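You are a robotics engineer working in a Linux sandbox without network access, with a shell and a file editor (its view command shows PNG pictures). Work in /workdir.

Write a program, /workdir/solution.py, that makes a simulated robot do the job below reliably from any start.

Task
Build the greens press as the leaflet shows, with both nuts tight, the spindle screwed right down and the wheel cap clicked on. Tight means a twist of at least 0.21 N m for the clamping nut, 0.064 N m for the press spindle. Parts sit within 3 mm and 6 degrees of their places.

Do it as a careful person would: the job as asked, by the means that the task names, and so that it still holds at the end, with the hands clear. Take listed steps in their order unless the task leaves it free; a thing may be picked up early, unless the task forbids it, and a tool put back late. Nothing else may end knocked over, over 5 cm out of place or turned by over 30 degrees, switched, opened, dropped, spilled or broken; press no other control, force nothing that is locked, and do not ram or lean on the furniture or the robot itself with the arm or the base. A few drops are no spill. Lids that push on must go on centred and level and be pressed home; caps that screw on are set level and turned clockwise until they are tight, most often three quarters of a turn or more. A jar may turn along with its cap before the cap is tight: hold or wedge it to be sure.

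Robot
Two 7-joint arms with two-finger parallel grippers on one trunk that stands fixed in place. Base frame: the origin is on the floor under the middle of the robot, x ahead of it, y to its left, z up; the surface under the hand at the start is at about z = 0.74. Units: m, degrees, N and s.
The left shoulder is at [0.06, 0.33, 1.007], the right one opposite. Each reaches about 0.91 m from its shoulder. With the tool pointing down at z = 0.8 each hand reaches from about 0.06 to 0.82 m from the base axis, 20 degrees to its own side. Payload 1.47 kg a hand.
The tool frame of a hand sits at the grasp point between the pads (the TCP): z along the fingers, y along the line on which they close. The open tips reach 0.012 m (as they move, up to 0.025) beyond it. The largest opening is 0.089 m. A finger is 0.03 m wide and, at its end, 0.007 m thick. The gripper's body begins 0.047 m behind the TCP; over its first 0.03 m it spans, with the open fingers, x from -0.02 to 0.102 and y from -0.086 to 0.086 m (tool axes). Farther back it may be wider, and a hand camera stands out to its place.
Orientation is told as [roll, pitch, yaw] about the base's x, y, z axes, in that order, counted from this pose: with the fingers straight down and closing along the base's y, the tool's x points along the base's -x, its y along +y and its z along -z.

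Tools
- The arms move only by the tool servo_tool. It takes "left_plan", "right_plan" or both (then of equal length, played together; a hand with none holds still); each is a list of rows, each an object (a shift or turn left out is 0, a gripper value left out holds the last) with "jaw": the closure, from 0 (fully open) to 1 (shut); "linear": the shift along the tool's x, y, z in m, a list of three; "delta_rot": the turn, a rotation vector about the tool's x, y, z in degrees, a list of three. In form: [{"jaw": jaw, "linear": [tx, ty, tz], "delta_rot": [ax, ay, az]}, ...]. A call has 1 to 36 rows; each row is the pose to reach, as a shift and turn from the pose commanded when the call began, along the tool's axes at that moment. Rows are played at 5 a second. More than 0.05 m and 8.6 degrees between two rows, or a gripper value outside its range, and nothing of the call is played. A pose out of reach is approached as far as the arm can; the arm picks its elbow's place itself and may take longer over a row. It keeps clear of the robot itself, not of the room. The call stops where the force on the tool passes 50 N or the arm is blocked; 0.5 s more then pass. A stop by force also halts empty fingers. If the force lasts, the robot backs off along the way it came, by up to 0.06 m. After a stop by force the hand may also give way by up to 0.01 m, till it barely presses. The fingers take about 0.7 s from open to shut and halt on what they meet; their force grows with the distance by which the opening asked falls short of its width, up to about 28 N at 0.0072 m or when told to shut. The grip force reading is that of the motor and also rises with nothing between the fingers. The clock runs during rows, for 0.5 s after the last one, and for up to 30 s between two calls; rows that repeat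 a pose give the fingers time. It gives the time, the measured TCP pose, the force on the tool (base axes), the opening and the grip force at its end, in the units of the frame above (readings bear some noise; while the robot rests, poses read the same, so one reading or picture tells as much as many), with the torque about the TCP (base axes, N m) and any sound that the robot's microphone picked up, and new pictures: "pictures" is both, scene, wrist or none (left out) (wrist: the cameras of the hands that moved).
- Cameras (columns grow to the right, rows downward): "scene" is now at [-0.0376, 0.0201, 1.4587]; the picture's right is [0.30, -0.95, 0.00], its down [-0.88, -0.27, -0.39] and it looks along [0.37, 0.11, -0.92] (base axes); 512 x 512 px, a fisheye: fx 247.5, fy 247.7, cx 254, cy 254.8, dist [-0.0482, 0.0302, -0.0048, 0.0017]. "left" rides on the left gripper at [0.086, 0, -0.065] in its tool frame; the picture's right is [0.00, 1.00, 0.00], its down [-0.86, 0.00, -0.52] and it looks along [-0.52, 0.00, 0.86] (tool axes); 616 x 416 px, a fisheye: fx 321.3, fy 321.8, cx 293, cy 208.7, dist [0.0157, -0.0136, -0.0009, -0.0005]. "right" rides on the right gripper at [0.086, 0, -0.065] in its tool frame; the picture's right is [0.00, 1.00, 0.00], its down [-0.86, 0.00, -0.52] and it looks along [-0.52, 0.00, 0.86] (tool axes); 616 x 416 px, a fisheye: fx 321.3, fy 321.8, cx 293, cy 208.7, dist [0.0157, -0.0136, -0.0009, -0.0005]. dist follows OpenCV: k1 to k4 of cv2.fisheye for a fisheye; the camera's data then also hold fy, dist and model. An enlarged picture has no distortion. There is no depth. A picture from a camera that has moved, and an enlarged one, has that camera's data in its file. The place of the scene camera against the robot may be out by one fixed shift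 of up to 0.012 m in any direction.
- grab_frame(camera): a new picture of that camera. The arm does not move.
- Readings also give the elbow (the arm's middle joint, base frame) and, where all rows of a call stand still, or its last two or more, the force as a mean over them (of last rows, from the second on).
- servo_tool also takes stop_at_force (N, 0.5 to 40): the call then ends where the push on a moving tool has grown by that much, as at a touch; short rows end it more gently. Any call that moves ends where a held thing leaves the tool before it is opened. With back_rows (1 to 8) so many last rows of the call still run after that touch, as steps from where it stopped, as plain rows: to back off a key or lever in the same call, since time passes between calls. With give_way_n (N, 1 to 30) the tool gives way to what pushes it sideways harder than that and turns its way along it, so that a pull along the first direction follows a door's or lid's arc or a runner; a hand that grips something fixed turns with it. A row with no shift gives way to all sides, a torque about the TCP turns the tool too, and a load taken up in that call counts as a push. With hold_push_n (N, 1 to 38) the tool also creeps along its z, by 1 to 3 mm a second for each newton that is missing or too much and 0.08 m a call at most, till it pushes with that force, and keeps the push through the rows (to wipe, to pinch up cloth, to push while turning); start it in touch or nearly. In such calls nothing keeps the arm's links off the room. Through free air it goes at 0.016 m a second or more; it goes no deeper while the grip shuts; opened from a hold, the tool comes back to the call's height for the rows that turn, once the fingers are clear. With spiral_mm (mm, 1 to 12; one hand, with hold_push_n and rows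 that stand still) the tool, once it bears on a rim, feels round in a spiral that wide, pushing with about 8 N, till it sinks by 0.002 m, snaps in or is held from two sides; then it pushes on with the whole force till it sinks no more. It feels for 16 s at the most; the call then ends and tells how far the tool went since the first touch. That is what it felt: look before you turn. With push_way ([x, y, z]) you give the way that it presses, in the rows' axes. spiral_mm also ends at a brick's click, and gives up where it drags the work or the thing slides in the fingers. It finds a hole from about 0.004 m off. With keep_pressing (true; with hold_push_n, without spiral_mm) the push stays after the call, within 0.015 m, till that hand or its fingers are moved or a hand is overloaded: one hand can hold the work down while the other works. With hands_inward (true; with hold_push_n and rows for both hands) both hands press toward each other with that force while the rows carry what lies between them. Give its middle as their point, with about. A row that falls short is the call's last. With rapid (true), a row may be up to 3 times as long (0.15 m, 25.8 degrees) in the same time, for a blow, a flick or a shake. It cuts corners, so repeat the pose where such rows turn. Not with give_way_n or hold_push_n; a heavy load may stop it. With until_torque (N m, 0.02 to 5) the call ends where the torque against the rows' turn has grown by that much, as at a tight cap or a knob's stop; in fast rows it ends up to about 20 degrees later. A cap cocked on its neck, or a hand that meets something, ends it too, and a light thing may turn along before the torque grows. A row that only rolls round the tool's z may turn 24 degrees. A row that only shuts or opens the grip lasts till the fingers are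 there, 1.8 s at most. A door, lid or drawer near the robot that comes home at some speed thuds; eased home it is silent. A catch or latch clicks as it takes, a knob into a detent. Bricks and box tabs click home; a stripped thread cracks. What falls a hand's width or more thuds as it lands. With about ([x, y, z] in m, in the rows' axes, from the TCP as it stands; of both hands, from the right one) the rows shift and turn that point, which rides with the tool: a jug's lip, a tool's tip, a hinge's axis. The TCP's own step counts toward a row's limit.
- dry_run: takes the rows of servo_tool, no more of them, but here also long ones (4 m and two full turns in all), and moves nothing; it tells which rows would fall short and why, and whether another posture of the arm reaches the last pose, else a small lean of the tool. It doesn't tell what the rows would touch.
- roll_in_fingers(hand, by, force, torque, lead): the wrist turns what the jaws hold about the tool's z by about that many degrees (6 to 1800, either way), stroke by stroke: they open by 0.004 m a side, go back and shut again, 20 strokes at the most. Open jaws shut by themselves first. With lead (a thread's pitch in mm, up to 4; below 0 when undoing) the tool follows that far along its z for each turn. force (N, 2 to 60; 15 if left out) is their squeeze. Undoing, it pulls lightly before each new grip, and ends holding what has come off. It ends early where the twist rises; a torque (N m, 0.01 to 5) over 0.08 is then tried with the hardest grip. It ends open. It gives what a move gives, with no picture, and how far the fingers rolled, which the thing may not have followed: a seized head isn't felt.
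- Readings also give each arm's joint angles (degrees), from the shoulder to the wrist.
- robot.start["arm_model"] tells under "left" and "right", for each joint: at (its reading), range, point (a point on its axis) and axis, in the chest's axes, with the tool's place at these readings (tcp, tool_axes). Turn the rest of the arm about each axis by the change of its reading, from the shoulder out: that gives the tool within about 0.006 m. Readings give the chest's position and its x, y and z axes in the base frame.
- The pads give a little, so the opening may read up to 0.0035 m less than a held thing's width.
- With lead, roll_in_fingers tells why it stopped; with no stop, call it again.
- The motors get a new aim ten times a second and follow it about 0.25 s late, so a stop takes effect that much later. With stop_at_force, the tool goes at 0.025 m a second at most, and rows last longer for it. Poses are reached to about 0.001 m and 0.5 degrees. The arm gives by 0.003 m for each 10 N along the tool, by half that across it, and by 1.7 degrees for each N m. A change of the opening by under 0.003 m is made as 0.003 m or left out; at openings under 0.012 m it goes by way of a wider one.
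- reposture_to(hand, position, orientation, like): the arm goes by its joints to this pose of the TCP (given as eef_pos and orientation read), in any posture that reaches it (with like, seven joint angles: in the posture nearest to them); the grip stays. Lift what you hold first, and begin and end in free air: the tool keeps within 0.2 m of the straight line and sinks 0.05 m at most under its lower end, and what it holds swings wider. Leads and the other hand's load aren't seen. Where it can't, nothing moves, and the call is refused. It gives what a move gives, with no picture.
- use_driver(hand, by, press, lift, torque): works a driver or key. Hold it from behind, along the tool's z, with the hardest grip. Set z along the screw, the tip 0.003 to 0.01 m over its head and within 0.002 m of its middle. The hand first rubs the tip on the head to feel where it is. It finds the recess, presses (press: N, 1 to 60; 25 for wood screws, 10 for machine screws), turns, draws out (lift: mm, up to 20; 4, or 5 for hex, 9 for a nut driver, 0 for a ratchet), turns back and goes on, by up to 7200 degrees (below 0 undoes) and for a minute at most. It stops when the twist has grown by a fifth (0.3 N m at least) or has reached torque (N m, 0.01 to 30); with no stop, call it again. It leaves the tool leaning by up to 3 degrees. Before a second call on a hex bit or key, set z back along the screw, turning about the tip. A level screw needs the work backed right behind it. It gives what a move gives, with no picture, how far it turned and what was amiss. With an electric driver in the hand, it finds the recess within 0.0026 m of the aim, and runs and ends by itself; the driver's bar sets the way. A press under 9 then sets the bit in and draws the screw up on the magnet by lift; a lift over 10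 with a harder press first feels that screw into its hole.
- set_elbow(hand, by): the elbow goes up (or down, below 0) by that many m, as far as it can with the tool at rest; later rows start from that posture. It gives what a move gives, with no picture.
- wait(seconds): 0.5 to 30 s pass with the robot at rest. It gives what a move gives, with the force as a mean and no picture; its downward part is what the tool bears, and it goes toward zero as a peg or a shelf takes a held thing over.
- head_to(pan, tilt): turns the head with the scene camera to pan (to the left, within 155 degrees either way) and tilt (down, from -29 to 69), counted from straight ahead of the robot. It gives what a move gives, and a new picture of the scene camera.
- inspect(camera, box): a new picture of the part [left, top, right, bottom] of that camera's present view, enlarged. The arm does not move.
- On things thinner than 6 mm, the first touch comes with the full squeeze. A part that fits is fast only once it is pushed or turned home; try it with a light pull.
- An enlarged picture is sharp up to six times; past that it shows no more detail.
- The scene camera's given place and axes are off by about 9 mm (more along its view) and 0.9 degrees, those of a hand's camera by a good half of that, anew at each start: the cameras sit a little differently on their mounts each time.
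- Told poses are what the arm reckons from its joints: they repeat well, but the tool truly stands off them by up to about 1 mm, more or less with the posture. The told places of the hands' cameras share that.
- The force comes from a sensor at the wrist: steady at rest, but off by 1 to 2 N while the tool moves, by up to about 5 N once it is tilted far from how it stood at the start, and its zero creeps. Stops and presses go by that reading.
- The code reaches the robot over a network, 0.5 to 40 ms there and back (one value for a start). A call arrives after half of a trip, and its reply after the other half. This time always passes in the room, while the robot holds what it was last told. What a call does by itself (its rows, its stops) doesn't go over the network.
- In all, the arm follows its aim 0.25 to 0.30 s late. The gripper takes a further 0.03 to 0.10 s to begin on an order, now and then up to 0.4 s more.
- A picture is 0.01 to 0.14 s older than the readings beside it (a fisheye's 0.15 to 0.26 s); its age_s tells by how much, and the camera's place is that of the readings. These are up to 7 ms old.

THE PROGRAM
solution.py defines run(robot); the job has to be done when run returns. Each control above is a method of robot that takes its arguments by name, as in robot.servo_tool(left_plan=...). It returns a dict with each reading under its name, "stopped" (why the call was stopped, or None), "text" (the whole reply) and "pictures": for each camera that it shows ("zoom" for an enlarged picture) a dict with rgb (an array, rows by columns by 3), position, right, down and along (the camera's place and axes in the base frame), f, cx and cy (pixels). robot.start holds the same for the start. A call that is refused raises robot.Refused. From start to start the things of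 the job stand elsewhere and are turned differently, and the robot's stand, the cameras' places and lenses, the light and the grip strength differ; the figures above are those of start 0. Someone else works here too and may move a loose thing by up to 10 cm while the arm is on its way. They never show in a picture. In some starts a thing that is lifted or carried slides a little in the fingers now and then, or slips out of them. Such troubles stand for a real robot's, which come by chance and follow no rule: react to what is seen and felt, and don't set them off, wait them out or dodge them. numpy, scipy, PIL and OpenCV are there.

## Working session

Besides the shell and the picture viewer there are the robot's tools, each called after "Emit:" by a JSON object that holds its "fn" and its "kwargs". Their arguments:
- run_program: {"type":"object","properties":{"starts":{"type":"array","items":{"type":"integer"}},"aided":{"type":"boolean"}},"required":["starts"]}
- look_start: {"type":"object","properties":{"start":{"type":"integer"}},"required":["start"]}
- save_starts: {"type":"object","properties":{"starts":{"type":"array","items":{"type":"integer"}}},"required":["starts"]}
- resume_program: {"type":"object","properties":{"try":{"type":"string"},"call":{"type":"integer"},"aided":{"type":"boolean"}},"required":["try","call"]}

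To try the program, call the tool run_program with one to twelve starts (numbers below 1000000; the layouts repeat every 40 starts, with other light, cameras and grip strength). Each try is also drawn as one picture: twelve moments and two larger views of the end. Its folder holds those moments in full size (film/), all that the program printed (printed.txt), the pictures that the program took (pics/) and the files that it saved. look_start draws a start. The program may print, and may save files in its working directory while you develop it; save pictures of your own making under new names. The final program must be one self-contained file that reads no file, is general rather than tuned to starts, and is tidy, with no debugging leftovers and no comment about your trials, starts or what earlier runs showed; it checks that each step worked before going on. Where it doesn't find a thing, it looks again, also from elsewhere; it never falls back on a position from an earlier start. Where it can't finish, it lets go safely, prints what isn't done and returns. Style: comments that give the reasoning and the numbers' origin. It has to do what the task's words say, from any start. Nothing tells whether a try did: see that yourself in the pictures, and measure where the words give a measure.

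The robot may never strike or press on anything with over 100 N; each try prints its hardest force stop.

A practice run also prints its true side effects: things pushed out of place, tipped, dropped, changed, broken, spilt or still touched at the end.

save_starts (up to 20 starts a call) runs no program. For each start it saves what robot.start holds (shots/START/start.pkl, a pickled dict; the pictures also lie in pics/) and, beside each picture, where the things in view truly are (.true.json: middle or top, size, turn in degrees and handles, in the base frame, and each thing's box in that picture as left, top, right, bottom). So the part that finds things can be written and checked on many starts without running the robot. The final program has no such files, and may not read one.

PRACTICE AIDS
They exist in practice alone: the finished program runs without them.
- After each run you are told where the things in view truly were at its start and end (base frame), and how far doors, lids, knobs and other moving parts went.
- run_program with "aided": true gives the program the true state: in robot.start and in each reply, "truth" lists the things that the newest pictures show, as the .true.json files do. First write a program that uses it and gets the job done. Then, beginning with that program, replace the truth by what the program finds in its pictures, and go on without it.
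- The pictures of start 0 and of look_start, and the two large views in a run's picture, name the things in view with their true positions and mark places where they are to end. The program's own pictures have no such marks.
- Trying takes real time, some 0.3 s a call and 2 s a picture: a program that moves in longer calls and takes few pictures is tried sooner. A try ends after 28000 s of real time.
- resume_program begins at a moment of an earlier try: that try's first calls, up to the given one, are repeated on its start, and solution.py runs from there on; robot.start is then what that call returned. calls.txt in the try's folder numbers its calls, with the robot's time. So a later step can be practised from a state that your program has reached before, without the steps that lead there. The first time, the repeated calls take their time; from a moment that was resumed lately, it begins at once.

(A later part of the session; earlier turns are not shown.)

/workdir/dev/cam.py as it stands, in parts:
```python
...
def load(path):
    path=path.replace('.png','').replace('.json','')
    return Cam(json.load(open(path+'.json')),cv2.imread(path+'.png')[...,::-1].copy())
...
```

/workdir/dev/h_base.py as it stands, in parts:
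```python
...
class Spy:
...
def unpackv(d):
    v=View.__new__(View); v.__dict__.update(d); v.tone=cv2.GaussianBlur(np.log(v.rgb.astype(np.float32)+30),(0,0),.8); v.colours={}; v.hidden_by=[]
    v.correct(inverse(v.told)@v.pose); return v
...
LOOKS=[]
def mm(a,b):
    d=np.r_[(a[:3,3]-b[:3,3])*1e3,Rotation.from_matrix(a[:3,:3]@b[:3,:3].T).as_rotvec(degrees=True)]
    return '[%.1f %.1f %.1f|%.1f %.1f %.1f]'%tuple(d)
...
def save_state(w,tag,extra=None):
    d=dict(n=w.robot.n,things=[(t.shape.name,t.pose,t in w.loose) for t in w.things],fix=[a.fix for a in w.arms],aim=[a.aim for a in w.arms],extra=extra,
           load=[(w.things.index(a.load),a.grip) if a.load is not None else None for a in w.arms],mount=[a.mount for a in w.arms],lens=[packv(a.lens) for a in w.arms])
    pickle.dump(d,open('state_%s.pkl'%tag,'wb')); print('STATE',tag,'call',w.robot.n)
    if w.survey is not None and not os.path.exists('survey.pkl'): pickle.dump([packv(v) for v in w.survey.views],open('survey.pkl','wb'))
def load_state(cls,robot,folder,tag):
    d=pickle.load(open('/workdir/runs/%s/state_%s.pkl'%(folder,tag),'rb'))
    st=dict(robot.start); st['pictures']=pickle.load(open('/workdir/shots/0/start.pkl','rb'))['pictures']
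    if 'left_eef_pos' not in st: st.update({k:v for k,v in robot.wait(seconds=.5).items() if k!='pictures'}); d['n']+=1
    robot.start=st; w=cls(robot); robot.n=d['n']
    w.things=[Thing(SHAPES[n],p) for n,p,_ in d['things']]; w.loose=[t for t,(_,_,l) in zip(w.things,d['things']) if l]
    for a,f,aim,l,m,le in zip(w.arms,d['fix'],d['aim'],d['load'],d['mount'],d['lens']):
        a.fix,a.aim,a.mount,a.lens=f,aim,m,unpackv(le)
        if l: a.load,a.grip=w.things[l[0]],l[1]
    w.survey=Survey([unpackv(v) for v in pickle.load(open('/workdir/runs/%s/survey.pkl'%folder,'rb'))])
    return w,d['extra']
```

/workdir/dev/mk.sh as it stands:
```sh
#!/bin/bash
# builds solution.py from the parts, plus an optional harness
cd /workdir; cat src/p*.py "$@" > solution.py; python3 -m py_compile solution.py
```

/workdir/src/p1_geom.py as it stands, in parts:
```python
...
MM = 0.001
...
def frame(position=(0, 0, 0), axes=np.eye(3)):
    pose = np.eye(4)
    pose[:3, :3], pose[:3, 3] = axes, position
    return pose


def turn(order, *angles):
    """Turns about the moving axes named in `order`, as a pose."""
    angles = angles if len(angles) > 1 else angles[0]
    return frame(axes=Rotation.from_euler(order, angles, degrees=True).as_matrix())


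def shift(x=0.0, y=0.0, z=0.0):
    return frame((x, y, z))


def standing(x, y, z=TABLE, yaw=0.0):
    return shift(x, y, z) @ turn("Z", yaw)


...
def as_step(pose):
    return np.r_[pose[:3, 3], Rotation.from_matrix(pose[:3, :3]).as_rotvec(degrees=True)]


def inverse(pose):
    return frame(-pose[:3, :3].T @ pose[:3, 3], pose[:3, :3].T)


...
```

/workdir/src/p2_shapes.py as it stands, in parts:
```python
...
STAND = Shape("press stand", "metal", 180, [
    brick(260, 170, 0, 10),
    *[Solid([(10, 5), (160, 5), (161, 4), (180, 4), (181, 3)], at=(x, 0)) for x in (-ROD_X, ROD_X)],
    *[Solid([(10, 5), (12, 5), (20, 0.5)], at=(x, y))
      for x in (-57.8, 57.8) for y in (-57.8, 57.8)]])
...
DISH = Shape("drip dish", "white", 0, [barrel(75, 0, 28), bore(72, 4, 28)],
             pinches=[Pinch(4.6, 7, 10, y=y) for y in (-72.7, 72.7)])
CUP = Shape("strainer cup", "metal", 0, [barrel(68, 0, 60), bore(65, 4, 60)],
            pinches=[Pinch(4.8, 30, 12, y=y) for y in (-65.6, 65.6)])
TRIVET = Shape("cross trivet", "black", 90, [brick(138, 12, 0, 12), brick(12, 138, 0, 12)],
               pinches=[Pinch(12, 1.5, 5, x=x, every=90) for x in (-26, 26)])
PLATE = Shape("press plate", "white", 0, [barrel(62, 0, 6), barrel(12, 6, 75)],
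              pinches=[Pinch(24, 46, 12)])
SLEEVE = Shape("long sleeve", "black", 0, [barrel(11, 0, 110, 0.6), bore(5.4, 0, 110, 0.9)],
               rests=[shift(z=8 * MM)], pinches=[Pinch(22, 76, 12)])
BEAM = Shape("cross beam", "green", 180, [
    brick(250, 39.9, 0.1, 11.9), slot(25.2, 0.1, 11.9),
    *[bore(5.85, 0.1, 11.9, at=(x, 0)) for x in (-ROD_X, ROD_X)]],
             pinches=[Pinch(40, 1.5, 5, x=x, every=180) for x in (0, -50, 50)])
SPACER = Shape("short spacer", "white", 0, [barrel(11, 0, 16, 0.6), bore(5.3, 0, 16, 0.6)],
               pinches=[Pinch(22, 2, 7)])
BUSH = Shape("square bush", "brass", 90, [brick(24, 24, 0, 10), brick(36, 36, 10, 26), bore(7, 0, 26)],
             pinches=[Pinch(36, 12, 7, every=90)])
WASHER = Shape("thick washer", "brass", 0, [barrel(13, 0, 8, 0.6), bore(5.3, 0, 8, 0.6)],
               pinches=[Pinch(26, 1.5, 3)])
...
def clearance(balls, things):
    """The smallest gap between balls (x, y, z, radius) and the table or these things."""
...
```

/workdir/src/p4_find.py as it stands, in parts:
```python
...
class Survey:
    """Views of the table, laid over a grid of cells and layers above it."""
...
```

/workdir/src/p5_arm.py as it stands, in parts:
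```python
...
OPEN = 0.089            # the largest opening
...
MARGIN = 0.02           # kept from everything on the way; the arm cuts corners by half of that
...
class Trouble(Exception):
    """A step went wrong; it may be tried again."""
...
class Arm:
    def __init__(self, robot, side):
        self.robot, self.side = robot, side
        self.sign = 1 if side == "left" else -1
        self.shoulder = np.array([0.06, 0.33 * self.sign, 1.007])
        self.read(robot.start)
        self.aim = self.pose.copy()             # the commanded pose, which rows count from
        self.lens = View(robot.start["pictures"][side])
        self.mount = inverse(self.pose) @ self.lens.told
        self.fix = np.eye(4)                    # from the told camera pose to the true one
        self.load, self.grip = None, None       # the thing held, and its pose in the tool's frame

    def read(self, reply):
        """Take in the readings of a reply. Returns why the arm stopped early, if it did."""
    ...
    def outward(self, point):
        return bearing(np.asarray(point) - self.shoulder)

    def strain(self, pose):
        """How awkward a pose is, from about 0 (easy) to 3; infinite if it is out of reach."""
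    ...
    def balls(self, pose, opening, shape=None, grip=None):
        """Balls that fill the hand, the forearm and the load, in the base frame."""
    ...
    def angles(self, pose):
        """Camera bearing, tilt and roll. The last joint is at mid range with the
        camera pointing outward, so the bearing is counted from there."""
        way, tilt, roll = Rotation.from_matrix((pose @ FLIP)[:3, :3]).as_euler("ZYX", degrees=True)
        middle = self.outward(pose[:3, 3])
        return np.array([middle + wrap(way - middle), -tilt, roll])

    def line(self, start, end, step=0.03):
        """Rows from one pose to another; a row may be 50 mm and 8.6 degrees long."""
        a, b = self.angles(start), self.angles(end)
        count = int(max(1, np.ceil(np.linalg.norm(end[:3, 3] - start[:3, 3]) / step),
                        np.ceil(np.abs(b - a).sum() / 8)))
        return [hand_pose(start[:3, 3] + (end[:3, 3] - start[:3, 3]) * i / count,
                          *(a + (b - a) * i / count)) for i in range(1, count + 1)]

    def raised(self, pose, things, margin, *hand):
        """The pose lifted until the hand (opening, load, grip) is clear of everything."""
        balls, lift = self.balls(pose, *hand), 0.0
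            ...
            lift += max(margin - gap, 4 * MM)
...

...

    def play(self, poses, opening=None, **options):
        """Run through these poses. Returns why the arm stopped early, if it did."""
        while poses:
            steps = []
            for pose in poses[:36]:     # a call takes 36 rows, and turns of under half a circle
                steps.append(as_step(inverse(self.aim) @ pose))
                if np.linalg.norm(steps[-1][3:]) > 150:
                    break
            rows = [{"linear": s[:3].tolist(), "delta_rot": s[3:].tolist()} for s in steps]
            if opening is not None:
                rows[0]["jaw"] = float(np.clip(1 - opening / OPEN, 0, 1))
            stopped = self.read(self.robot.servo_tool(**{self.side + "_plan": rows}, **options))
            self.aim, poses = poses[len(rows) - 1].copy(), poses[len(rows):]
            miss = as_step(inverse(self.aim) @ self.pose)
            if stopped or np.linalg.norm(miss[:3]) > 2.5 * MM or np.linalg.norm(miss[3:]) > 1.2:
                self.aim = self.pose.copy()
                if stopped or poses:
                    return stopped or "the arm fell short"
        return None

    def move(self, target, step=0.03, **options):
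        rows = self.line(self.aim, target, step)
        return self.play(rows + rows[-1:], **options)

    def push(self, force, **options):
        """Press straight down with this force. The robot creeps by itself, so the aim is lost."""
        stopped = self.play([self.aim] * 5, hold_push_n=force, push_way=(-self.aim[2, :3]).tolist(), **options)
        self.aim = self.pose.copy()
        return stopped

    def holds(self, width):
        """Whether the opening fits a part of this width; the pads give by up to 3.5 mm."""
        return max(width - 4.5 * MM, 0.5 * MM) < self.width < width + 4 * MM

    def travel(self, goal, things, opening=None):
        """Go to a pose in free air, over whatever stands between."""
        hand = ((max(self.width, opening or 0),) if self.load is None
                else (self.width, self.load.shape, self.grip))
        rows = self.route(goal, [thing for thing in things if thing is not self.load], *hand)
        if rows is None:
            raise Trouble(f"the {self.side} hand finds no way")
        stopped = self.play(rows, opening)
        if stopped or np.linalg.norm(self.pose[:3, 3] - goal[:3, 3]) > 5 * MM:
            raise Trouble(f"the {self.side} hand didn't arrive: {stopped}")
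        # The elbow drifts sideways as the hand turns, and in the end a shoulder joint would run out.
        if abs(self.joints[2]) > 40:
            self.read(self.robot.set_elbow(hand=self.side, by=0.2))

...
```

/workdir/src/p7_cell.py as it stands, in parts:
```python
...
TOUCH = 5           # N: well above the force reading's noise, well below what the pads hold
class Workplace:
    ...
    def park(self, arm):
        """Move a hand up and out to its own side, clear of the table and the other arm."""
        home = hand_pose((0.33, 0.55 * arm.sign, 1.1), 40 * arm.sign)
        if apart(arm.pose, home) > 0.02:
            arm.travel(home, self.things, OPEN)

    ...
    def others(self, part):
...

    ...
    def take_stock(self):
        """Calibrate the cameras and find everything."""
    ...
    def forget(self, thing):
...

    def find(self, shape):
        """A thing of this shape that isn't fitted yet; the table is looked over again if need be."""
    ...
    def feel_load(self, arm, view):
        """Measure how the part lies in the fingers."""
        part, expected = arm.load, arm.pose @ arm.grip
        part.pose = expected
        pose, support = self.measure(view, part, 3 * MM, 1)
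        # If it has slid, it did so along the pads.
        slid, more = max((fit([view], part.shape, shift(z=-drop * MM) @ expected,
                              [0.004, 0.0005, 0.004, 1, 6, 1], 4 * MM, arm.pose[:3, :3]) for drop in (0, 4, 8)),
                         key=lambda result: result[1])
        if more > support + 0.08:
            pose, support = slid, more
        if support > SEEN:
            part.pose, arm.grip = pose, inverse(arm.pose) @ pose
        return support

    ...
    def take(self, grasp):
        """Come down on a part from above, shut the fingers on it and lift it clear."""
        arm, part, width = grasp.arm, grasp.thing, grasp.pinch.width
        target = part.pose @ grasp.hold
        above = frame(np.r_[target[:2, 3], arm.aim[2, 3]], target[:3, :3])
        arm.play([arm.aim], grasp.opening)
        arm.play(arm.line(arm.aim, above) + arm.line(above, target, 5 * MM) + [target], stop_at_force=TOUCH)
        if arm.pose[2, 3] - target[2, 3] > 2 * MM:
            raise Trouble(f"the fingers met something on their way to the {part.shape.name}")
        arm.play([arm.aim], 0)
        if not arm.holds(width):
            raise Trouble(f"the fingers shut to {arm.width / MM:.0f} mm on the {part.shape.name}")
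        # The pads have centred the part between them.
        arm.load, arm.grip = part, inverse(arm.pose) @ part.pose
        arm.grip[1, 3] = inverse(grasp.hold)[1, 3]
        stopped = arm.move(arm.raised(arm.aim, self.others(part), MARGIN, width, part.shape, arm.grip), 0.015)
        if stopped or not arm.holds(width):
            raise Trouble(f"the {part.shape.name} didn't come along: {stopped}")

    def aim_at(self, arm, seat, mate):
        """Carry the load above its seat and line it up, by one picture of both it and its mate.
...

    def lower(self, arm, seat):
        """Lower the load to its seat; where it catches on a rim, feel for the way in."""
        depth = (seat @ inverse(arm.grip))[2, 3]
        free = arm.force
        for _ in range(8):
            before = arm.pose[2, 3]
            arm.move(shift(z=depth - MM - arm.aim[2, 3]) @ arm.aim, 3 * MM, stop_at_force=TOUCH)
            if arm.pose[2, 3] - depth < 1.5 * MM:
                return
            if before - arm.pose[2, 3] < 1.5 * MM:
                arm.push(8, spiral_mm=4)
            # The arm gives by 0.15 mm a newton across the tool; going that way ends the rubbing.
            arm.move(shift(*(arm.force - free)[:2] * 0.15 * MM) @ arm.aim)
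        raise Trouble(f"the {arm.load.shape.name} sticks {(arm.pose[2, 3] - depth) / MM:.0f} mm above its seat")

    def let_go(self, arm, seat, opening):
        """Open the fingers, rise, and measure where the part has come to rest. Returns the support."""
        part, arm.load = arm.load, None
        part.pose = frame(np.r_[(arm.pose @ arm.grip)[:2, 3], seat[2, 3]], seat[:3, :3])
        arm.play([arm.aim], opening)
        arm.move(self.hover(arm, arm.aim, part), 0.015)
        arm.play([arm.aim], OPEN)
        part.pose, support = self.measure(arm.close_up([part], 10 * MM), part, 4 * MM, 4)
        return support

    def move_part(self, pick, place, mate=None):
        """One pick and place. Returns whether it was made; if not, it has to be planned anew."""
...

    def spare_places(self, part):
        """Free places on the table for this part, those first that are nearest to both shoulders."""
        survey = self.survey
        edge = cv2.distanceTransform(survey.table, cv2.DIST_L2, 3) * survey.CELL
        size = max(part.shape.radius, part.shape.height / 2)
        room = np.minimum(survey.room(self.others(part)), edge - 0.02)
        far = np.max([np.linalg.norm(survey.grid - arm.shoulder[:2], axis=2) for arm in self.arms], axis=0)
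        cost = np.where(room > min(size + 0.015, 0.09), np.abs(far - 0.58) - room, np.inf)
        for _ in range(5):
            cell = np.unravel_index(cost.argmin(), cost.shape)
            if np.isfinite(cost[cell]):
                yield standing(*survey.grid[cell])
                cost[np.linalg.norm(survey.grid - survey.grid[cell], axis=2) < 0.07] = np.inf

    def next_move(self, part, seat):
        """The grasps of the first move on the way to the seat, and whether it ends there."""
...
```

Emit:
{"fn": "resume_program", "kwargs": {"try": "016_start46", "call": 126}}

```text
start 46: the program ran to its end; ended at 314 s after 3 calls; force stops 0; side effects: none; picture: runs/018_start46/film.png
truly, at the start (base frame, m): press stand middle [0.682, 0.154, 0.83], turned -91.0 degrees; drip dish middle [0.682, 0.382, 0.754], turned -91.0 degrees; cross trivet middle [0.624, 0.605, 0.746], turned 138.0 degrees; strainer cup middle [0.483, 0.39, 0.77], turned -92.0 degrees; press plate middle [0.699, -0.075, 0.777], turned -89.0 degrees; long sleeve middle [0.831, 0.548, 0.803], turned -81.0 degrees; cross beam middle [0.434, 0.162, 0.746], turned -91.0 degrees; short spacer middle [0.63, -0.285, 0.748], turned 53.0 degrees; thick washer middle [0.49, -0.206, 0.744], turned -123.0 degrees; long sleeve middle [0.84, 0.493, 0.803], turned -81.0 degrees; cross beam middle [0.553, 0.17, 0.746], turned -92.0 degrees; short spacer middle [0.434, -0.296, 0.748], turned -59.0 degrees; thick washer middle [0.427, -0.227, 0.744], turned 102.0 degrees; square bush middle [0.805, -0.297, 0.753], turned 21.0 degrees; hand wheel middle [0.553, -0.101, 0.749], turned -94.0 degrees; clamping nut middle [0.566, -0.204, 0.748], turned 94.0 degrees
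truly, at the end (base frame, m): press stand middle [0.682, 0.154, 0.83], turned -91.0 degrees; drip dish middle [0.683, 0.154, 0.764], turned 162.0 degrees; strainer cup middle [0.683, 0.154, 0.796], turned 177.0 degrees; press plate middle [0.683, 0.155, 0.807], turned -75.0 degrees; long sleeve middle [0.831, 0.548, 0.803], turned -81.0 degrees; cross beam middle [0.434, 0.162, 0.746], turned -91.0 degrees; short spacer middle [0.63, -0.285, 0.748], turned 53.0 degrees; thick washer middle [0.49, -0.206, 0.744], turned -123.0 degrees; long sleeve middle [0.684, 0.258, 0.805], turned -121.0 degrees; cross beam middle [0.553, 0.17, 0.746], turned -92.0 degrees; short spacer middle [0.434, -0.296, 0.748], turned -59.0 degrees; thick washer middle [0.427, -0.227, 0.744], turned 102.0 degrees; square bush middle [0.805, -0.297, 0.753], turned 21.0 degrees; hand wheel middle [0.553, -0.101, 0.749], turned -94.0 degrees; clamping nut middle [0.566, -0.204, 0.748], turned 94.0 degrees; clamping nut middle [0.569, -0.272, 0.748], turned -48.0 degrees
[0.6718 0.2561 0.908 ] [-32.1  30.1  -0.4] 0.447
[0.6788 0.2693 0.9325] [-29.9  30.1  -0.4] 0.457
[0.6858 0.2826 0.957 ] [-27.8  30.1  -0.4] 0.468
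[0.6998 0.309  0.957 ] [-23.4  30.1  -0.3] 0.478
[0.7139 0.3355 0.957 ] [-19.1  30.1  -0.3] 0.489
[0.7209 0.3487 0.9416] [-16.9  30.1  -0.3] 0.492
[0.7279 0.3619 0.9262] [-14.7  30.1  -0.3] 0.495
[0.7419 0.3884 0.9   ] [-10.4  30.1  -0.2] 0.504
[0.7559 0.4149 0.9   ] [-6.  30.  -0.2] 0.52
[0.7699 0.4413 0.9   ] [-1.7 30.  -0.1] 0.536
[0.784  0.4678 0.9   ] [ 2.7 30.  -0.1] 0.553
[0.798  0.4943 0.9   ] [ 7.  30.  -0.1] 0.571
[0.812  0.5207 0.9   ] [11.4 30.  -0. ] 0.591
[0.826  0.5472 0.8952] [15.7 30.  -0. ] 0.61
[0.826  0.5472 0.8952] [15.7 30.  -0. ] 0.61
_force: [-0.2, 0.1, -0.7]
right_moment: [-0.01, -0.02, -0.01]
right_width: 0.0888
right_grasp_force: 0.1
right_joint angles: [-51.8, -25.3, 9.5, 119.2, 4.3, 85.7, -3.5]
right_elbow: [0.018, -0.2631, 1.294]
left joints allow a turn about the tool's z of: [190.0, -200.0]
chest position: [-0.0, -0.0001, 1.007]
chest axes: [[1.0, 0.0, 0.0], [0.0, 1.0, 0.0], [0.0, 0.0, 1.0]]
head pan, tilt: [2.2, 56.7]
[0.1 -4.9 -0.9|-0.2 0.2 -0.5] [-14.9  52.1  -1.   62.9   1.8  35.3  -1.3]
   #128 wait r {'seconds': 0.5} z359.4 F [-0.2, 0.2, -0.8] w 0.0888  
[-0.0 -4.9 -0.9|-0.2 0.2 -0.5] [-14.9  52.1  -1.   62.9   1.8  35.3  -1.3]
   #129 wait r {'seconds': 0.5} z359.4 F [-0.4, 0.1, -0.6] w 0.0888  
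[-0.0 -4.9 -0.9|-0.2 0.2 -0.5] [-14.9  52.1  -1.   62.9   1.8  35.3  -1.3]
```

```bash
cd /workdir; python3 - <<'E'
import re
p='/workdir/src/p5_arm.py'; s=open(p).read()
s=s.replace('''        self.aim = self.pose.copy()             # the commanded pose, which rows count from
''','')
a=s.index('    def play(self'); b=s.index('    def holds(self')
s=s[:a]+'''    def play(self, poses, opening=None, **options):
        """Run through these poses. Returns why the arm stopped early, if it did.

        Rows are counted from the measured pose, so that no error is carried along."""
        while poses:
            steps = []
            for pose in poses[:36]:     # a call takes 36 rows, and turns of under half a circle
                steps.append(as_step(inverse(self.pose) @ pose))
                if np.linalg.norm(steps[-1][3:]) > 150:
                    break
            rows = [{"linear": s[:3].tolist(), "delta_rot": s[3:].tolist()} for s in steps]
            if opening is not None:
                rows[0]["jaw"] = float(np.clip(1 - opening / OPEN, 0, 1))
            if stopped := self.read(self.robot.servo_tool(**{self.side + "_plan": rows}, **options)):
                return stopped
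            last, poses = poses[len(rows) - 1], poses[len(rows):]
            if poses:
                poses = self.line(self.pose, last)[:-1] + poses
                if np.linalg.norm(self.pose[:3, 3] - last[:3, 3]) > 0.01:
                    return "the arm fell short"
        return None

    def move(self, target, step=0.03, **options):
        rows = self.line(self.pose, target, step)
        return self.play(rows + rows[-1:], **options)

    def set_jaws(self, opening):
        self.play([self.pose], opening)

    def push(self, force, **options):
        """Press straight down with this force."""
        return self.play([self.pose] * 5, hold_push_n=force, push_way=(-self.pose[2, :3]).tolist(), **options)

'''+s[b:]
s=s.replace("poses = self.line(self.pose, last)[:-1] + poses\n                if","if").replace('''            if poses:
                if np.linalg.norm(self.pose[:3, 3] - last[:3, 3]) > 0.01:
                    return "the arm fell short"
''','''            miss = np.abs(as_step(inverse(last) @ self.pose))
            if poses and (miss[:3].max() > 5 * MM or miss[3:].sum() > 1.5):
                return "the arm fell short"
''')
s=s.replace("np.ceil(np.abs(b - a).sum() / 8)","np.ceil(np.abs(b - a).sum() / 7)")
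s=s.replace('''        stopped = self.play(rows, opening)
''','''        stopped = self.play(rows, opening)
        if not stopped and np.linalg.norm(self.pose[:3, 3] - goal[:3, 3]) > 2 * MM:
            stopped = self.move(goal)
''')
s=s.replace("self.aim","self.pose")
open(p,'w').write(s)
p='/workdir/src/p7_cell.py'; s=open(p).read()
s=re.sub(r"arm\.play\(\[arm\.aim\], ([^)]*)\)",r"arm.set_jaws(\1)",s)
s=s.replace("arm.aim[","arm.pose[").replace("arm.aim,","arm.pose,").replace("arm.aim)","arm.pose)")
a=s.index('    def lower(self'); b=s.index('    def let_go')
s=s[:a]+'''    def lower(self, arm, seat):
        """Lower the load to its seat; where it catches on a rim, feel for the way in."""
        goal, free = seat @ inverse(arm.grip), arm.force
        for _ in range(8):
            before = arm.pose[2, 3]
            arm.move(shift(z=-MM) @ goal, 3 * MM, stop_at_force=TOUCH)
            if arm.pose[2, 3] - goal[2, 3] < 1.5 * MM:
                return
            if before - arm.pose[2, 3] < 1.5 * MM:
                arm.push(8, spiral_mm=4)
            # The arm gives by 0.15 mm a newton across the tool; going that way ends the rubbing.
            goal[:2, 3] = arm.pose[:2, 3]
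            arm.move(shift(*(arm.force - free)[:2] * 0.15 * MM) @ arm.pose)
        raise Trouble(f"the {arm.load.shape.name} sticks {(arm.pose[2, 3] - goal[2, 3]) / MM:.0f} mm above its seat")

'''+s[b:]
open(p,'w').write(s)
p='/workdir/dev/h_base.py'; s=open(p).read()
s=s.replace("aim=[a.aim for a in w.arms]","aim=[None,None]").replace("a.fix,a.aim,a.mount,a.lens=f,aim,m,unpackv(le)","a.fix,a.mount,a.lens=f,m,unpackv(le)")
s=s.replace("""    w.survey=Survey([unpackv(v) for v in pickle.load(open('/workdir/runs/%s/survey.pkl'%folder,'rb'))])""","""    w.survey=Survey([unpackv(v) for v in pickle.load(open('/workdir/runs/%s/survey.pkl'%folder,'rb'))])""")
open(p,'w').write(s)
E
grep -n "aim\b" src/*.py; dev/mk.sh dev/h_base.py dev/h_t1.py
```

```text
(no output)
```

Emit:
{"fn": "resume_program", "kwargs": {"try": "016_start46", "call": 126}}

```text
start 46: the program ran to its end; ended at 369 s after 32 calls; force stops 0; side effects: none; picture: runs/019_start46/film.png
truly, at the start (base frame, m): press stand middle [0.682, 0.154, 0.83], turned -91.0 degrees; drip dish middle [0.682, 0.382, 0.754], turned -91.0 degrees; cross trivet middle [0.624, 0.605, 0.746], turned 138.0 degrees; strainer cup middle [0.483, 0.39, 0.77], turned -92.0 degrees; press plate middle [0.699, -0.075, 0.777], turned -89.0 degrees; long sleeve middle [0.831, 0.548, 0.803], turned -81.0 degrees; cross beam middle [0.434, 0.162, 0.746], turned -91.0 degrees; short spacer middle [0.63, -0.285, 0.748], turned 53.0 degrees; thick washer middle [0.49, -0.206, 0.744], turned -123.0 degrees; long sleeve middle [0.84, 0.493, 0.803], turned -81.0 degrees; cross beam middle [0.553, 0.17, 0.746], turned -92.0 degrees; short spacer middle [0.434, -0.296, 0.748], turned -59.0 degrees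; thick washer middle [0.427, -0.227, 0.744], turned 102.0 degrees; square bush middle [0.805, -0.297, 0.753], turned 21.0 degrees; hand wheel middle [0.553, -0.101, 0.749], turned -94.0 degrees; clamping nut middle [0.566, -0.204, 0.748], turned 94.0 degrees
truly, at the end (base frame, m): press stand middle [0.682, 0.154, 0.83], turned -91.0 degrees; drip dish middle [0.683, 0.154, 0.764], turned 162.0 degrees; strainer cup middle [0.683, 0.154, 0.796], turned 177.0 degrees; press plate middle [0.683, 0.155, 0.807], turned -75.0 degrees; long sleeve middle [0.679, 0.05, 0.805], turned -143.0 degrees; cross beam middle [0.481, 0.159, 0.746], turned -92.0 degrees; short spacer middle [0.63, -0.285, 0.748], turned 53.0 degrees; thick washer middle [0.49, -0.206, 0.744], turned -123.0 degrees; long sleeve middle [0.684, 0.258, 0.805], turned -121.0 degrees; cross beam middle [0.553, 0.17, 0.746], turned -92.0 degrees; short spacer middle [0.434, -0.296, 0.748], turned -59.0 degrees; thick washer middle [0.427, -0.227, 0.744], turned 102.0 degrees; square bush middle [0.805, -0.297, 0.753], turned 21.0 degrees; hand wheel middle [0.553, -0.101, 0.749], turned -94.0 degrees; clamping nut middle [0.566, -0.204, 0.748], turned 94.0 degrees; clamping nut middle [0.569, -0.272, 0.748], turned -48.0 degrees
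s2 left [16. 30. -0.] [-46.  30.  -0.] True True t1
  o1 sight sleeve [-0.5 -0.7 0.0|0.0 0.0 0.0] 0.94
  o2 feel_load sleeve [0.1 -0.0 0.0|-0.0 -0.0 0.1] 0.87
    load [0.1 -0.0 0.0|0.0 -0.0 0.1] 0.8710526315789474 w21.6
  o3 aim_at stand [0.1 -1.8 0.0|0.0 0.0 0.0] 0.73
   #138 servo l {'stop_at_force': 5} z181.0 F [-0.8, -0.5, 0.2] w 0.0216 stopped in row 10 (left hand): FORCE;  
   #140 servo l {'stop_at_force': 5} z130.7 F [-0.4, -0.3, 0.1] w 0.0216 stopped in row 19 (left hand): FORCE;  
   #142 servo l {'stop_at_force': 5} z122.5 F [-0.6, 0.2, -0.5] w 0.0216 stopped in row 5 (left hand): FORCE;  
   #144 servo l {'stop_at_force': 5} z122.8 F [-1.2, 0.3, 0.0] w 0.0216 stopped in row 2 (left hand): FORCE;  
   #145 servo l {'hold_push_n': 8, 'spiral_mm': 4} z115.2 F [-0.1, -0.8, 0.2] w 0.0216 the left tool went since the first touch: [-0.0016, 0.0003, -0.0001] | stopped in row 5 (left hand): it sank and bears again, or is held from two sides; the commanded pose is now the measured one 
  o4 let_go sleeve [-0.6 0.4 0.0|-0.0 -0.0 0.0] 0.98
  off [-1.4 -0.8 0.0|0.0 0.0 0.0]
STATE s2 call 151
beam1 left [-91.  -0.   0.] [-91.  -0.  -0.] True True t60
  o5 sight beam [-1.2 -1.3 0.0|0.0 0.0 -0.4] 0.99
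   #158 servo l {} z86.0 F [-0.4, 0.6, -0.7] w 0.0 stopped in row 5 (left hand): the held thing left the tool; the commanded pose is now the measured one 
Traceback (most recent call last):
  File "solution.py", line 1334, in run
    if w.move_part(pick,place,done[mate] if last else None) and last: break
       ~~~~~~~~~~~^^^^^^^^^^^^^^^^^^^^^^^^^^^^^^^^^^^^^^^^^
  File "solution.py", line 1221, in move_part
    seat = self.aim_at(pick.arm, place.pose @ inverse(pick.hold), mate)
  File "solution.py", line 1179, in aim_at
    self.go(arm, arm.raised(seat @ inverse(arm.grip), self.others(part), MARGIN,
    ~~~~~~~^^^^^^^^^^^^^^^^^^^^^^^^^^^^^^^^^^^^^^^^^^^^^^^^^^^^^^^^^^^^^^^^^^^^^
  File "solution.py", line 1014, in go
    arm.travel(pose, self.things, opening)
    ~~~~~~~~~~^^^^^^^^^^^^^^^^^^^^^^^^^^^^
  File "solution.py", line 881, in travel
    raise Trouble(f"the {self.side} hand didn't arrive: {stopped}")
<run_path>.Trouble: the left hand didn't arrive: stopped in row 5 (left hand): the held thing left the tool; the commanded pose is now the measured one
jmax [ 51.8  55.4  32.1 141.5  15.5  85.7  61.2]
```

```bash
cd /workdir; cat runs/019_start46/printed.txt | cut -c1-220 | head -60
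```

```text
s2 left [16. 30. -0.] [-46.  30.  -0.] True True t1
  o1 sight sleeve [-0.5 -0.7 0.0|0.0 0.0 0.0] 0.94
  o2 feel_load sleeve [0.1 -0.0 0.0|-0.0 -0.0 0.1] 0.87
    load [0.1 -0.0 0.0|0.0 -0.0 0.1] 0.8710526315789474 w21.6
  o3 aim_at stand [0.1 -1.8 0.0|0.0 0.0 0.0] 0.73
   #138 servo l {'stop_at_force': 5} z181.0 F [-0.8, -0.5, 0.2] w 0.0216 stopped in row 10 (left hand): FORCE;  
   #140 servo l {'stop_at_force': 5} z130.7 F [-0.4, -0.3, 0.1] w 0.0216 stopped in row 19 (left hand): FORCE;  
   #142 servo l {'stop_at_force': 5} z122.5 F [-0.6, 0.2, -0.5] w 0.0216 stopped in row 5 (left hand): FORCE;  
   #144 servo l {'stop_at_force': 5} z122.8 F [-1.2, 0.3, 0.0] w 0.0216 stopped in row 2 (left hand): FORCE;  
   #145 servo l {'hold_push_n': 8, 'spiral_mm': 4} z115.2 F [-0.1, -0.8, 0.2] w 0.0216 the left tool went since the first touch: [-0.0016, 0.0003, -0.0001] | stopped in row 5 (left hand): it sank and bears again, or is h
  o4 let_go sleeve [-0.6 0.4 0.0|-0.0 -0.0 0.0] 0.98
  off [-1.4 -0.8 0.0|0.0 0.0 0.0]
STATE s2 call 151
beam1 left [-91.  -0.   0.] [-91.  -0.  -0.] True True t60
  o5 sight beam [-1.2 -1.3 0.0|0.0 0.0 -0.4] 0.99
   #158 servo l {} z86.0 F [-0.4, 0.6, -0.7] w 0.0 stopped in row 5 (left hand): the held thing left the tool; the commanded pose is now the measured one 
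Traceback (most recent call last):
  File "solution.py", line 1334, in run
    if w.move_part(pick,place,done[mate] if last else None) and last: break
       ~~~~~~~~~~~^^^^^^^^^^^^^^^^^^^^^^^^^^^^^^^^^^^^^^^^^
  File "solution.py", line 1221, in move_part
    seat = self.aim_at(pick.arm, place.pose @ inverse(pick.hold), mate)
  File "solution.py", line 1179, in aim_at
    self.go(arm, arm.raised(seat @ inverse(arm.grip), self.others(part), MARGIN,
    ~~~~~~~^^^^^^^^^^^^^^^^^^^^^^^^^^^^^^^^^^^^^^^^^^^^^^^^^^^^^^^^^^^^^^^^^^^^^
  File "solution.py", line 1014, in go
    arm.travel(pose, self.things, opening)
    ~~~~~~~~~~^^^^^^^^^^^^^^^^^^^^^^^^^^^^
  File "solution.py", line 881, in travel
    raise Trouble(f"the {self.side} hand didn't arrive: {stopped}")
<run_path>.Trouble: the left hand didn't arrive: stopped in row 5 (left hand): the held thing left the tool; the commanded pose is now the measured one
jmax [ 51.8  55.4  32.1 141.5  15.5  85.7  61.2]
```

```bash
cd /workdir; python3 - <<'E'
p='/workdir/src/p7_cell.py'; s=open(p).read()
s=s.replace('''        for _ in range(8):
            before = arm.pose[2, 3]
            arm.move(shift(z=-MM) @ goal, 3 * MM, stop_at_force=TOUCH)
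''','''        for force in [TOUCH] + [2 * TOUCH] * 5:     # a part on a rod rubs a little
            before = arm.pose[2, 3]
            arm.move(shift(z=-MM) @ goal, 3 * MM, stop_at_force=force)
            if arm.width < arm.held_width - 4 * MM:
                raise Trouble(f"the {arm.load.shape.name} left the fingers")
''')
s=s.replace('''        arm.load, arm.grip = part, inverse(arm.pose) @ part.pose
''','''        arm.load, arm.grip, arm.held_width = part, inverse(arm.pose) @ part.pose, arm.width
''')
s=s.replace('''    def spare_places''','''    def recover(self):
        """After a mishap, get both hands empty and up in the clear."""
        for arm in self.arms:
            part = arm.load
            if part is not None and arm.width > arm.held_width - 3 * MM:
                arm.move(arm.raised(arm.pose, self.others(part), MARGIN, arm.width, part.shape, arm.grip), 0.01)
                self.put_aside(arm)
                continue
            if part is not None:
                self.forget(part)
                arm.load = None
            arm.set_jaws(min(OPEN, arm.width + 8 * MM))
            arm.move(arm.raised(shift(z=0.01) @ arm.pose, self.things, MARGIN, OPEN), 0.015)

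    def put_aside(self, arm):
        """Set the load down on a free place of the table, as it is held."""
        part = arm.load
        for spot in self.spare_places(part):
            for way in (0, 45, -45, 90, -90):
                hand = turn("Z", arm.outward(spot[:3, 3]) + way - arm.angles(arm.pose)[0]) @ frame(axes=arm.pose[:3, :3])
                seat = frame(spot[:3, 3], (hand @ arm.grip)[:3, :3])
                pose = seat @ inverse(arm.grip)
                if np.isfinite(arm.strain(pose)) and clearance(arm.balls(pose, arm.width + 8 * MM), self.others(part)) > 0:
                    self.lower(arm, self.aim_at(arm, seat, None))
                    self.let_go(arm, seat, arm.width + 10 * MM)
                    return
        raise Trouble(f"there is no room to put the {part.shape.name} down")

    def spare_places''')
open(p,'w').write(s)
E
cat > dev/h_t1.py <<'E'
RESUME=('019_start46','s2')
def run(robot):
    robot=Spy(robot); t0=time.time()
    try:
        if RESUME: w,ex=load_state(Workplace,robot,*RESUME)
        else: w=Workplace(robot); w.take_stock(); save_state(w,'0'); ex=None
        S=w.find(STAND); done={'stand':S} if not ex else {k:w.things[i] for k,i in ex.items()}
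        SE=[('dish',DISH,'stand',0,10,0),('trivet',TRIVET,'dish',0,4,45),('cup',CUP,'dish',0,16,0),('plate',PLATE,'cup',0,4,0),('s1',SLEEVE,'stand',105,10,0),('s2',SLEEVE,'stand',-105,10,0),('beam1',BEAM,'stand',0,120,0),('sp1',SPACER,'stand',105,132,0),('sp2',SPACER,'stand',-105,132,0),('bush',BUSH,'beam1',0,2,0),('beam2',BEAM,'stand',0,148,0),('w1',WASHER,'stand',105,160,0),('w2',WASHER,'stand',-105,160,0)]
        for name,sh,mate,x,z,yaw in SE:
            if name in done: continue
            seat=done[mate].pose@standing(x*MM,0,z*MM,yaw)
            for _ in range(6):
              try:
                part=w.find(sh); (pick,place),last=w.next_move(part,seat)
                print(name,pick.arm.side,pick.arm.angles(pick.pose).round(),pick.arm.angles(place.pose).round(),pick.roomy,last,'t%.0f'%(time.time()-t0))
                if w.move_part(pick,place,done[mate] if last else None) and last: break
              except Trouble as e: print('TROUBLE',e); w.recover()
            else: raise Trouble('gave up')
            part.pose=frame(np.r_[part.pose[:2,3],seat[2,3]],seat[:3,:3]); print('  off',mm(part.pose,seat))
            w.loose.remove(part); done[name]=part; save_state(w,name,{k:w.things.index(v) for k,v in done.items()})
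    except Exception: traceback.print_exc(file=sys.stdout)
    print('jmax',robot.jmax); pickle.dump(LOOKS,open('looks.pkl','wb'))
E
dev/mk.sh dev/h_base.py dev/h_t1.py; head -2 runs/019_start46/calls.txt;  tail -2 runs/019_start46/calls.txt
```

```text
1 2.0 s servo_tool
2 4.2 s servo_tool
157 367.5 s servo_tool
158 369.1 s servo_tool
```

Emit:
{"fn": "resume_program", "kwargs": {"try": "019_start46", "call": 151}}

```text
start 46: the program ran to its end; ended at 642 s after 134 calls; force stops 0; side effects: none; picture: runs/020_start46/film.png
truly, at the start (base frame, m): press stand middle [0.682, 0.154, 0.83], turned -91.0 degrees; drip dish middle [0.682, 0.382, 0.754], turned -91.0 degrees; cross trivet middle [0.624, 0.605, 0.746], turned 138.0 degrees; strainer cup middle [0.483, 0.39, 0.77], turned -92.0 degrees; press plate middle [0.699, -0.075, 0.777], turned -89.0 degrees; long sleeve middle [0.831, 0.548, 0.803], turned -81.0 degrees; cross beam middle [0.434, 0.162, 0.746], turned -91.0 degrees; short spacer middle [0.63, -0.285, 0.748], turned 53.0 degrees; thick washer middle [0.49, -0.206, 0.744], turned -123.0 degrees; long sleeve middle [0.84, 0.493, 0.803], turned -81.0 degrees; cross beam middle [0.553, 0.17, 0.746], turned -92.0 degrees; short spacer middle [0.434, -0.296, 0.748], turned -59.0 degrees; thick washer middle [0.427, -0.227, 0.744], turned 102.0 degrees; square bush middle [0.805, -0.297, 0.753], turned 21.0 degrees; hand wheel middle [0.553, -0.101, 0.749], turned -94.0 degrees; clamping nut middle [0.566, -0.204, 0.748], turned 94.0 degrees
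truly, at the end (base frame, m): press stand middle [0.682, 0.154, 0.83], turned -91.0 degrees; drip dish middle [0.683, 0.154, 0.764], turned 162.0 degrees; strainer cup middle [0.683, 0.154, 0.796], turned 177.0 degrees; press plate middle [0.683, 0.155, 0.807], turned -75.0 degrees; long sleeve middle [0.68, 0.049, 0.805], turned -143.0 degrees; cross beam middle [0.682, 0.153, 0.866], turned -91.0 degrees; thick washer middle [0.685, 0.259, 0.904], turned -77.0 degrees; long sleeve middle [0.684, 0.259, 0.805], turned -121.0 degrees; cross beam middle [0.682, 0.153, 0.894], turned -91.0 degrees; short spacer middle [0.68, 0.049, 0.88], turned -13.0 degrees; thick washer middle [0.68, 0.049, 0.904], turned 126.0 degrees; square bush middle [0.682, 0.153, 0.875], turned -1.0 degrees; hand wheel middle [0.553, -0.101, 0.749], turned -94.0 degrees; clamping nut middle [0.566, -0.204, 0.748], turned 94.0 degrees; clamping nut middle [0.569, -0.272, 0.748], turned -48.0 degrees; press spindle middle [0.712, -0.205, 0.787], turned -109.0 degrees
h: [-0.002, -0.0034, -0.0034] 
   #219 servo r {'hold_push_n': 8, 'spiral_mm': 4} z162.9 F [-4.0, 2.2, 7.6] w 0.036 the right tool went since the first touch: [0.0024, 0.0007, -0.0017] 
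   #222 servo r {'hold_push_n': 8, 'spiral_mm': 4} z161.0 F [1.1, 3.6, 5.2] w 0.036 the right tool went since the first touch: [-0.0012, -0.0006, -0.0017] 
  o16 let_go bush [0.1 0.8 0.0|-0.0 0.0 -0.4] 0.81
  off [0.9 -1.7 0.0|0.0 0.0 0.0]
STATE bush call 228
beam2 left [-92.  -0.   0.] [-91.  -0.  -0.] True True t294
   #231 set_e r {'by': 0.2} z359.6 F [-0.5, 0.0, -0.5] w 0.0888 right SHORT: row 1 [-23.0, -25.5, -12.2, 119.1, -5.2, 85.9, 6.3]
  o17 sight beam [-1.3 -1.0 0.0|0.0 0.0 -0.1] 0.99
  o18 feel_load beam [-0.4 0.5 0.0|0.0 0.0 -0.2] 0.94
    load [-0.4 0.5 0.0|0.0 -0.0 -0.2] 0.9375 w40.1
  o19 aim_at stand [0.8 -3.1 0.0|0.0 0.0 0.0] 0.64
   #241 servo l {'stop_at_force': 5} z201.6 F [-0.3, 0.6, -2.8] w 0.0401 stopped in row 13 (left hand): FORCE;  
   #243 servo l {'stop_at_force': 10} z191.3 F [-0.7, -0.3, -2.5] w 0.0401 stopped in row 7 (left hand): FORCE;  
   #245 servo l {'stop_at_force': 10} z186.0 F [-0.1, 0.8, -3.0] w 0.0401 stopped in row 7 (left hand): FORCE;  
   #247 servo l {'stop_at_force': 10} z186.1 F [0.2, -0.2, -3.3] w 0.0401 stopped in row 4 (left hand): FORCE;  
   #248 servo l {'hold_push_n': 8, 'spiral_mm': 4} z173.4 F [0.2, 0.3, -1.4] w 0.0401 the left tool went since the first touch: [-0.0018, 0.0016, -0.0125] | stopped in row 5 (left hand): it sank and bears again, or is held from two sides; the commanded pose is now the measured one 
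  o20 let_go beam [0.1 -0.1 0.0|0.0 -0.0 -0.3] 0.99
  off [-1.0 -1.8 0.0|0.0 0.0 0.0]
STATE beam2 call 254
w1 left [-45.  10.  -0.] [-1. 10. -0.] True True t369
  o21 sight washer [-1.6 -2.0 0.0|0.0 0.0 0.0] 0.86
  o22 feel_load washer [0.3 -0.1 0.0|0.0 0.0 -0.0] 0.86
    load [0.3 -0.1 0.0|0.0 -0.0 -0.0] 0.8582677165354331 w25.2
  o23 aim_at stand [0.1 -1.1 0.0|0.0 0.0 0.0] 0.82
  o24 let_go washer [0.2 -0.1 0.0|0.0 -0.0 -0.0] 0.90
  off [0.1 -0.8 0.0|0.0 0.0 0.0]
STATE w1 call 269
w2 left [-60.  10.  -0.] [-31.  10.  -0.] True True t395
  o25 sight washer [-0.9 -2.0 0.0|0.0 0.0 0.0] 0.87
  o26 feel_load washer [0.2 -0.4 0.0|-0.0 0.0 0.0] 0.80
    load [0.2 -0.4 0.0|-0.0 0.0 0.0] 0.8017241379310345 w24.0
  o27 aim_at stand [-0.8 -1.1 0.0|0.0 0.0 0.0] 0.66
  o28 let_go washer [-0.2 0.4 0.0|-0.0 0.0 -0.0] 0.91
  off [-0.7 -0.9 0.0|0.0 0.0 0.0]
STATE w2 call 285
jmax [ 81.   70.7  61.2 141.4  38.5  99.4  91.2]
```

```bash
cd /workdir; cat runs/020_start46/printed.txt | cut -c1-220 | head -50
```

```text
beam1 left [-91.  -0.   0.] [-91.  -0.  -0.] True True t1
  o1 sight beam [-1.3 -1.1 0.0|0.0 0.0 -0.4] 0.96
  o2 feel_load beam [-0.1 0.2 0.0|0.0 0.0 -0.2] 0.97
    load [-0.1 0.2 0.0|0.0 -0.0 -0.2] 0.967391304347826 w40.1
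  o3 aim_at stand [0.0 -3.3 0.0|0.0 0.0 0.0] 0.76
   #161 servo l {'stop_at_force': 5} z185.5 F [-0.5, 0.3, -2.4] w 0.0401 stopped in row 17 (left hand): FORCE;  
   #163 servo l {'stop_at_force': 10} z185.7 F [-0.4, 0.0, -2.1] w 0.0401 stopped in row 4 (left hand): FORCE;  
   #164 servo l {'hold_push_n': 8, 'spiral_mm': 4} z145.1 F [-0.4, -0.7, -1.1] w 0.0401 the left tool went since the first touch: [-0.0008, 0.0026, -0.0409] | stopped in row 5 (left hand): it sank and bears again, or is 
  o4 let_go beam [0.1 -0.3 0.0|0.0 -0.0 -0.4] 0.98
  off [-0.3 -0.7 0.0|0.0 0.0 0.0]
STATE beam1 call 170
sp1 left [-45.  50.  -0.] [-1. 50. -0.] True True t51
  o5 sight spacer [-0.3 -1.6 0.0|0.0 0.0 -0.0] 0.83
  o6 feel_load spacer [1.2 0.1 0.0|-0.0 0.0 -0.0] 0.80
    load [0.7 0.1 0.4|-0.0 1.8 -0.0] 0.909952606635071 w21.1
  o7 aim_at stand [0.4 -0.4 0.0|0.0 0.0 0.0] 0.94
   #181 servo l {'stop_at_force': 5} z189.1 F [0.1, -0.4, 0.3] w 0.0211 stopped in row 18 (left hand): FORCE;  
  o8 let_go spacer [0.0 0.1 0.0|-0.0 -0.0 -0.0] 0.87
  off [0.3 -0.0 0.0|0.0 0.0 0.0]
STATE sp1 call 187
sp2 left [-60.  20.  -0.] [-31.  20.  -0.] True True t79
  o9 sight spacer [-0.3 -3.2 0.0|0.0 0.0 0.0] 0.99
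  o10 feel_load spacer [-0.3 0.0 0.0|0.0 0.0 -0.0] 0.93
    load [-0.3 0.0 0.0|0.0 -0.0 -0.0] 0.9326923076923077 w20.9
  o11 aim_at stand [-2.1 0.1 0.0|0.0 0.0 0.0] 0.76
  o12 let_go spacer [0.5 -0.4 0.0|-0.0 -0.0 -0.0] 0.86
  off [-1.3 -0.8 0.0|0.0 0.0 0.0]
STATE sp2 call 201
bush right [19. 50. -0.] [-1. 50. -0.] True True t107
  o13 sight bush [-1.3 -1.0 0.0|0.0 0.0 1.4] 0.88
   #210 set_e r {'by': 0.2} z194.2 F [-1.0, -0.6, -2.6] w 0.036 right SHORT: row 1 [59.8, 48.1, -24.6, 72.9, -36.3, 31.1, 76.0]
  o14 feel_load bush [0.5 -1.2 0.0|0.0 -0.0 -0.2] 0.89
    load [0.5 -1.2 0.0|-0.0 -0.0 -0.2] 0.8914728682170543 w36.0
  o15 aim_at beam [0.0 0.0 0.0|0.0 0.0 0.0] 0.00
   #213 servo r {'stop_at_force': 5} z168.7 F [-0.6, -0.3, -1.9] w 0.036 stopped in row 12 (right hand): FORCE;  
   #216 servo r {'hold_push_n': 8, 'spiral_mm': 4} z164.8 F [-0.2, 0.1, 5.7] w 0.036 the right tool went since the first touch: [-0.002, -0.0034, -0.0034] 
   #219 servo r {'hold_push_n': 8, 'spiral_mm': 4} z162.9 F [-4.0, 2.2, 7.6] w 0.036 the right tool went since the first touch: [0.0024, 0.0007, -0.0017] 
   #222 servo r {'hold_push_n': 8, 'spiral_mm': 4} z161.0 F [1.1, 3.6, 5.2] w 0.036 the right tool went since the first touch: [-0.0012, -0.0006, -0.0017] 
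  o16 let_go bush [0.1 0.8 0.0|-0.0 0.0 -0.4] 0.81
  off [0.9 -1.7 0.0|0.0 0.0 0.0]
STATE bush call 228
beam2 left [-92.  -0.   0.] [-91.  -0.  -0.] True True t294
   #231 set_e r {'by': 0.2} z359.6 F [-0.5, 0.0, -0.5] w 0.0888 right SHORT: row 1 [-23.0, -25.5, -12.2, 119.1, -5.2, 85.9, 6.3]
  o17 sight beam [-1.3 -1.0 0.0|0.0 0.0 -0.1] 0.99
  o18 feel_load beam [-0.4 0.5 0.0|0.0 0.0 -0.2] 0.94
    load [-0.4 0.5 0.0|0.0 -0.0 -0.2] 0.9375 w40.1
  o19 aim_at stand [0.8 -3.1 0.0|0.0 0.0 0.0] 0.64
   #241 servo l {'stop_at_force': 5} z201.6 F [-0.3, 0.6, -2.8] w 0.0401 stopped in row 13 (left hand): FORCE;  
   #243 servo l {'stop_at_force': 10} z191.3 F [-0.7, -0.3, -2.5] w 0.0401 stopped in row 7 (left hand): FORCE;  
   #245 servo l {'stop_at_force': 10} z186.0 F [-0.1, 0.8, -3.0] w 0.0401 stopped in row 7 (left hand): FORCE;  
```

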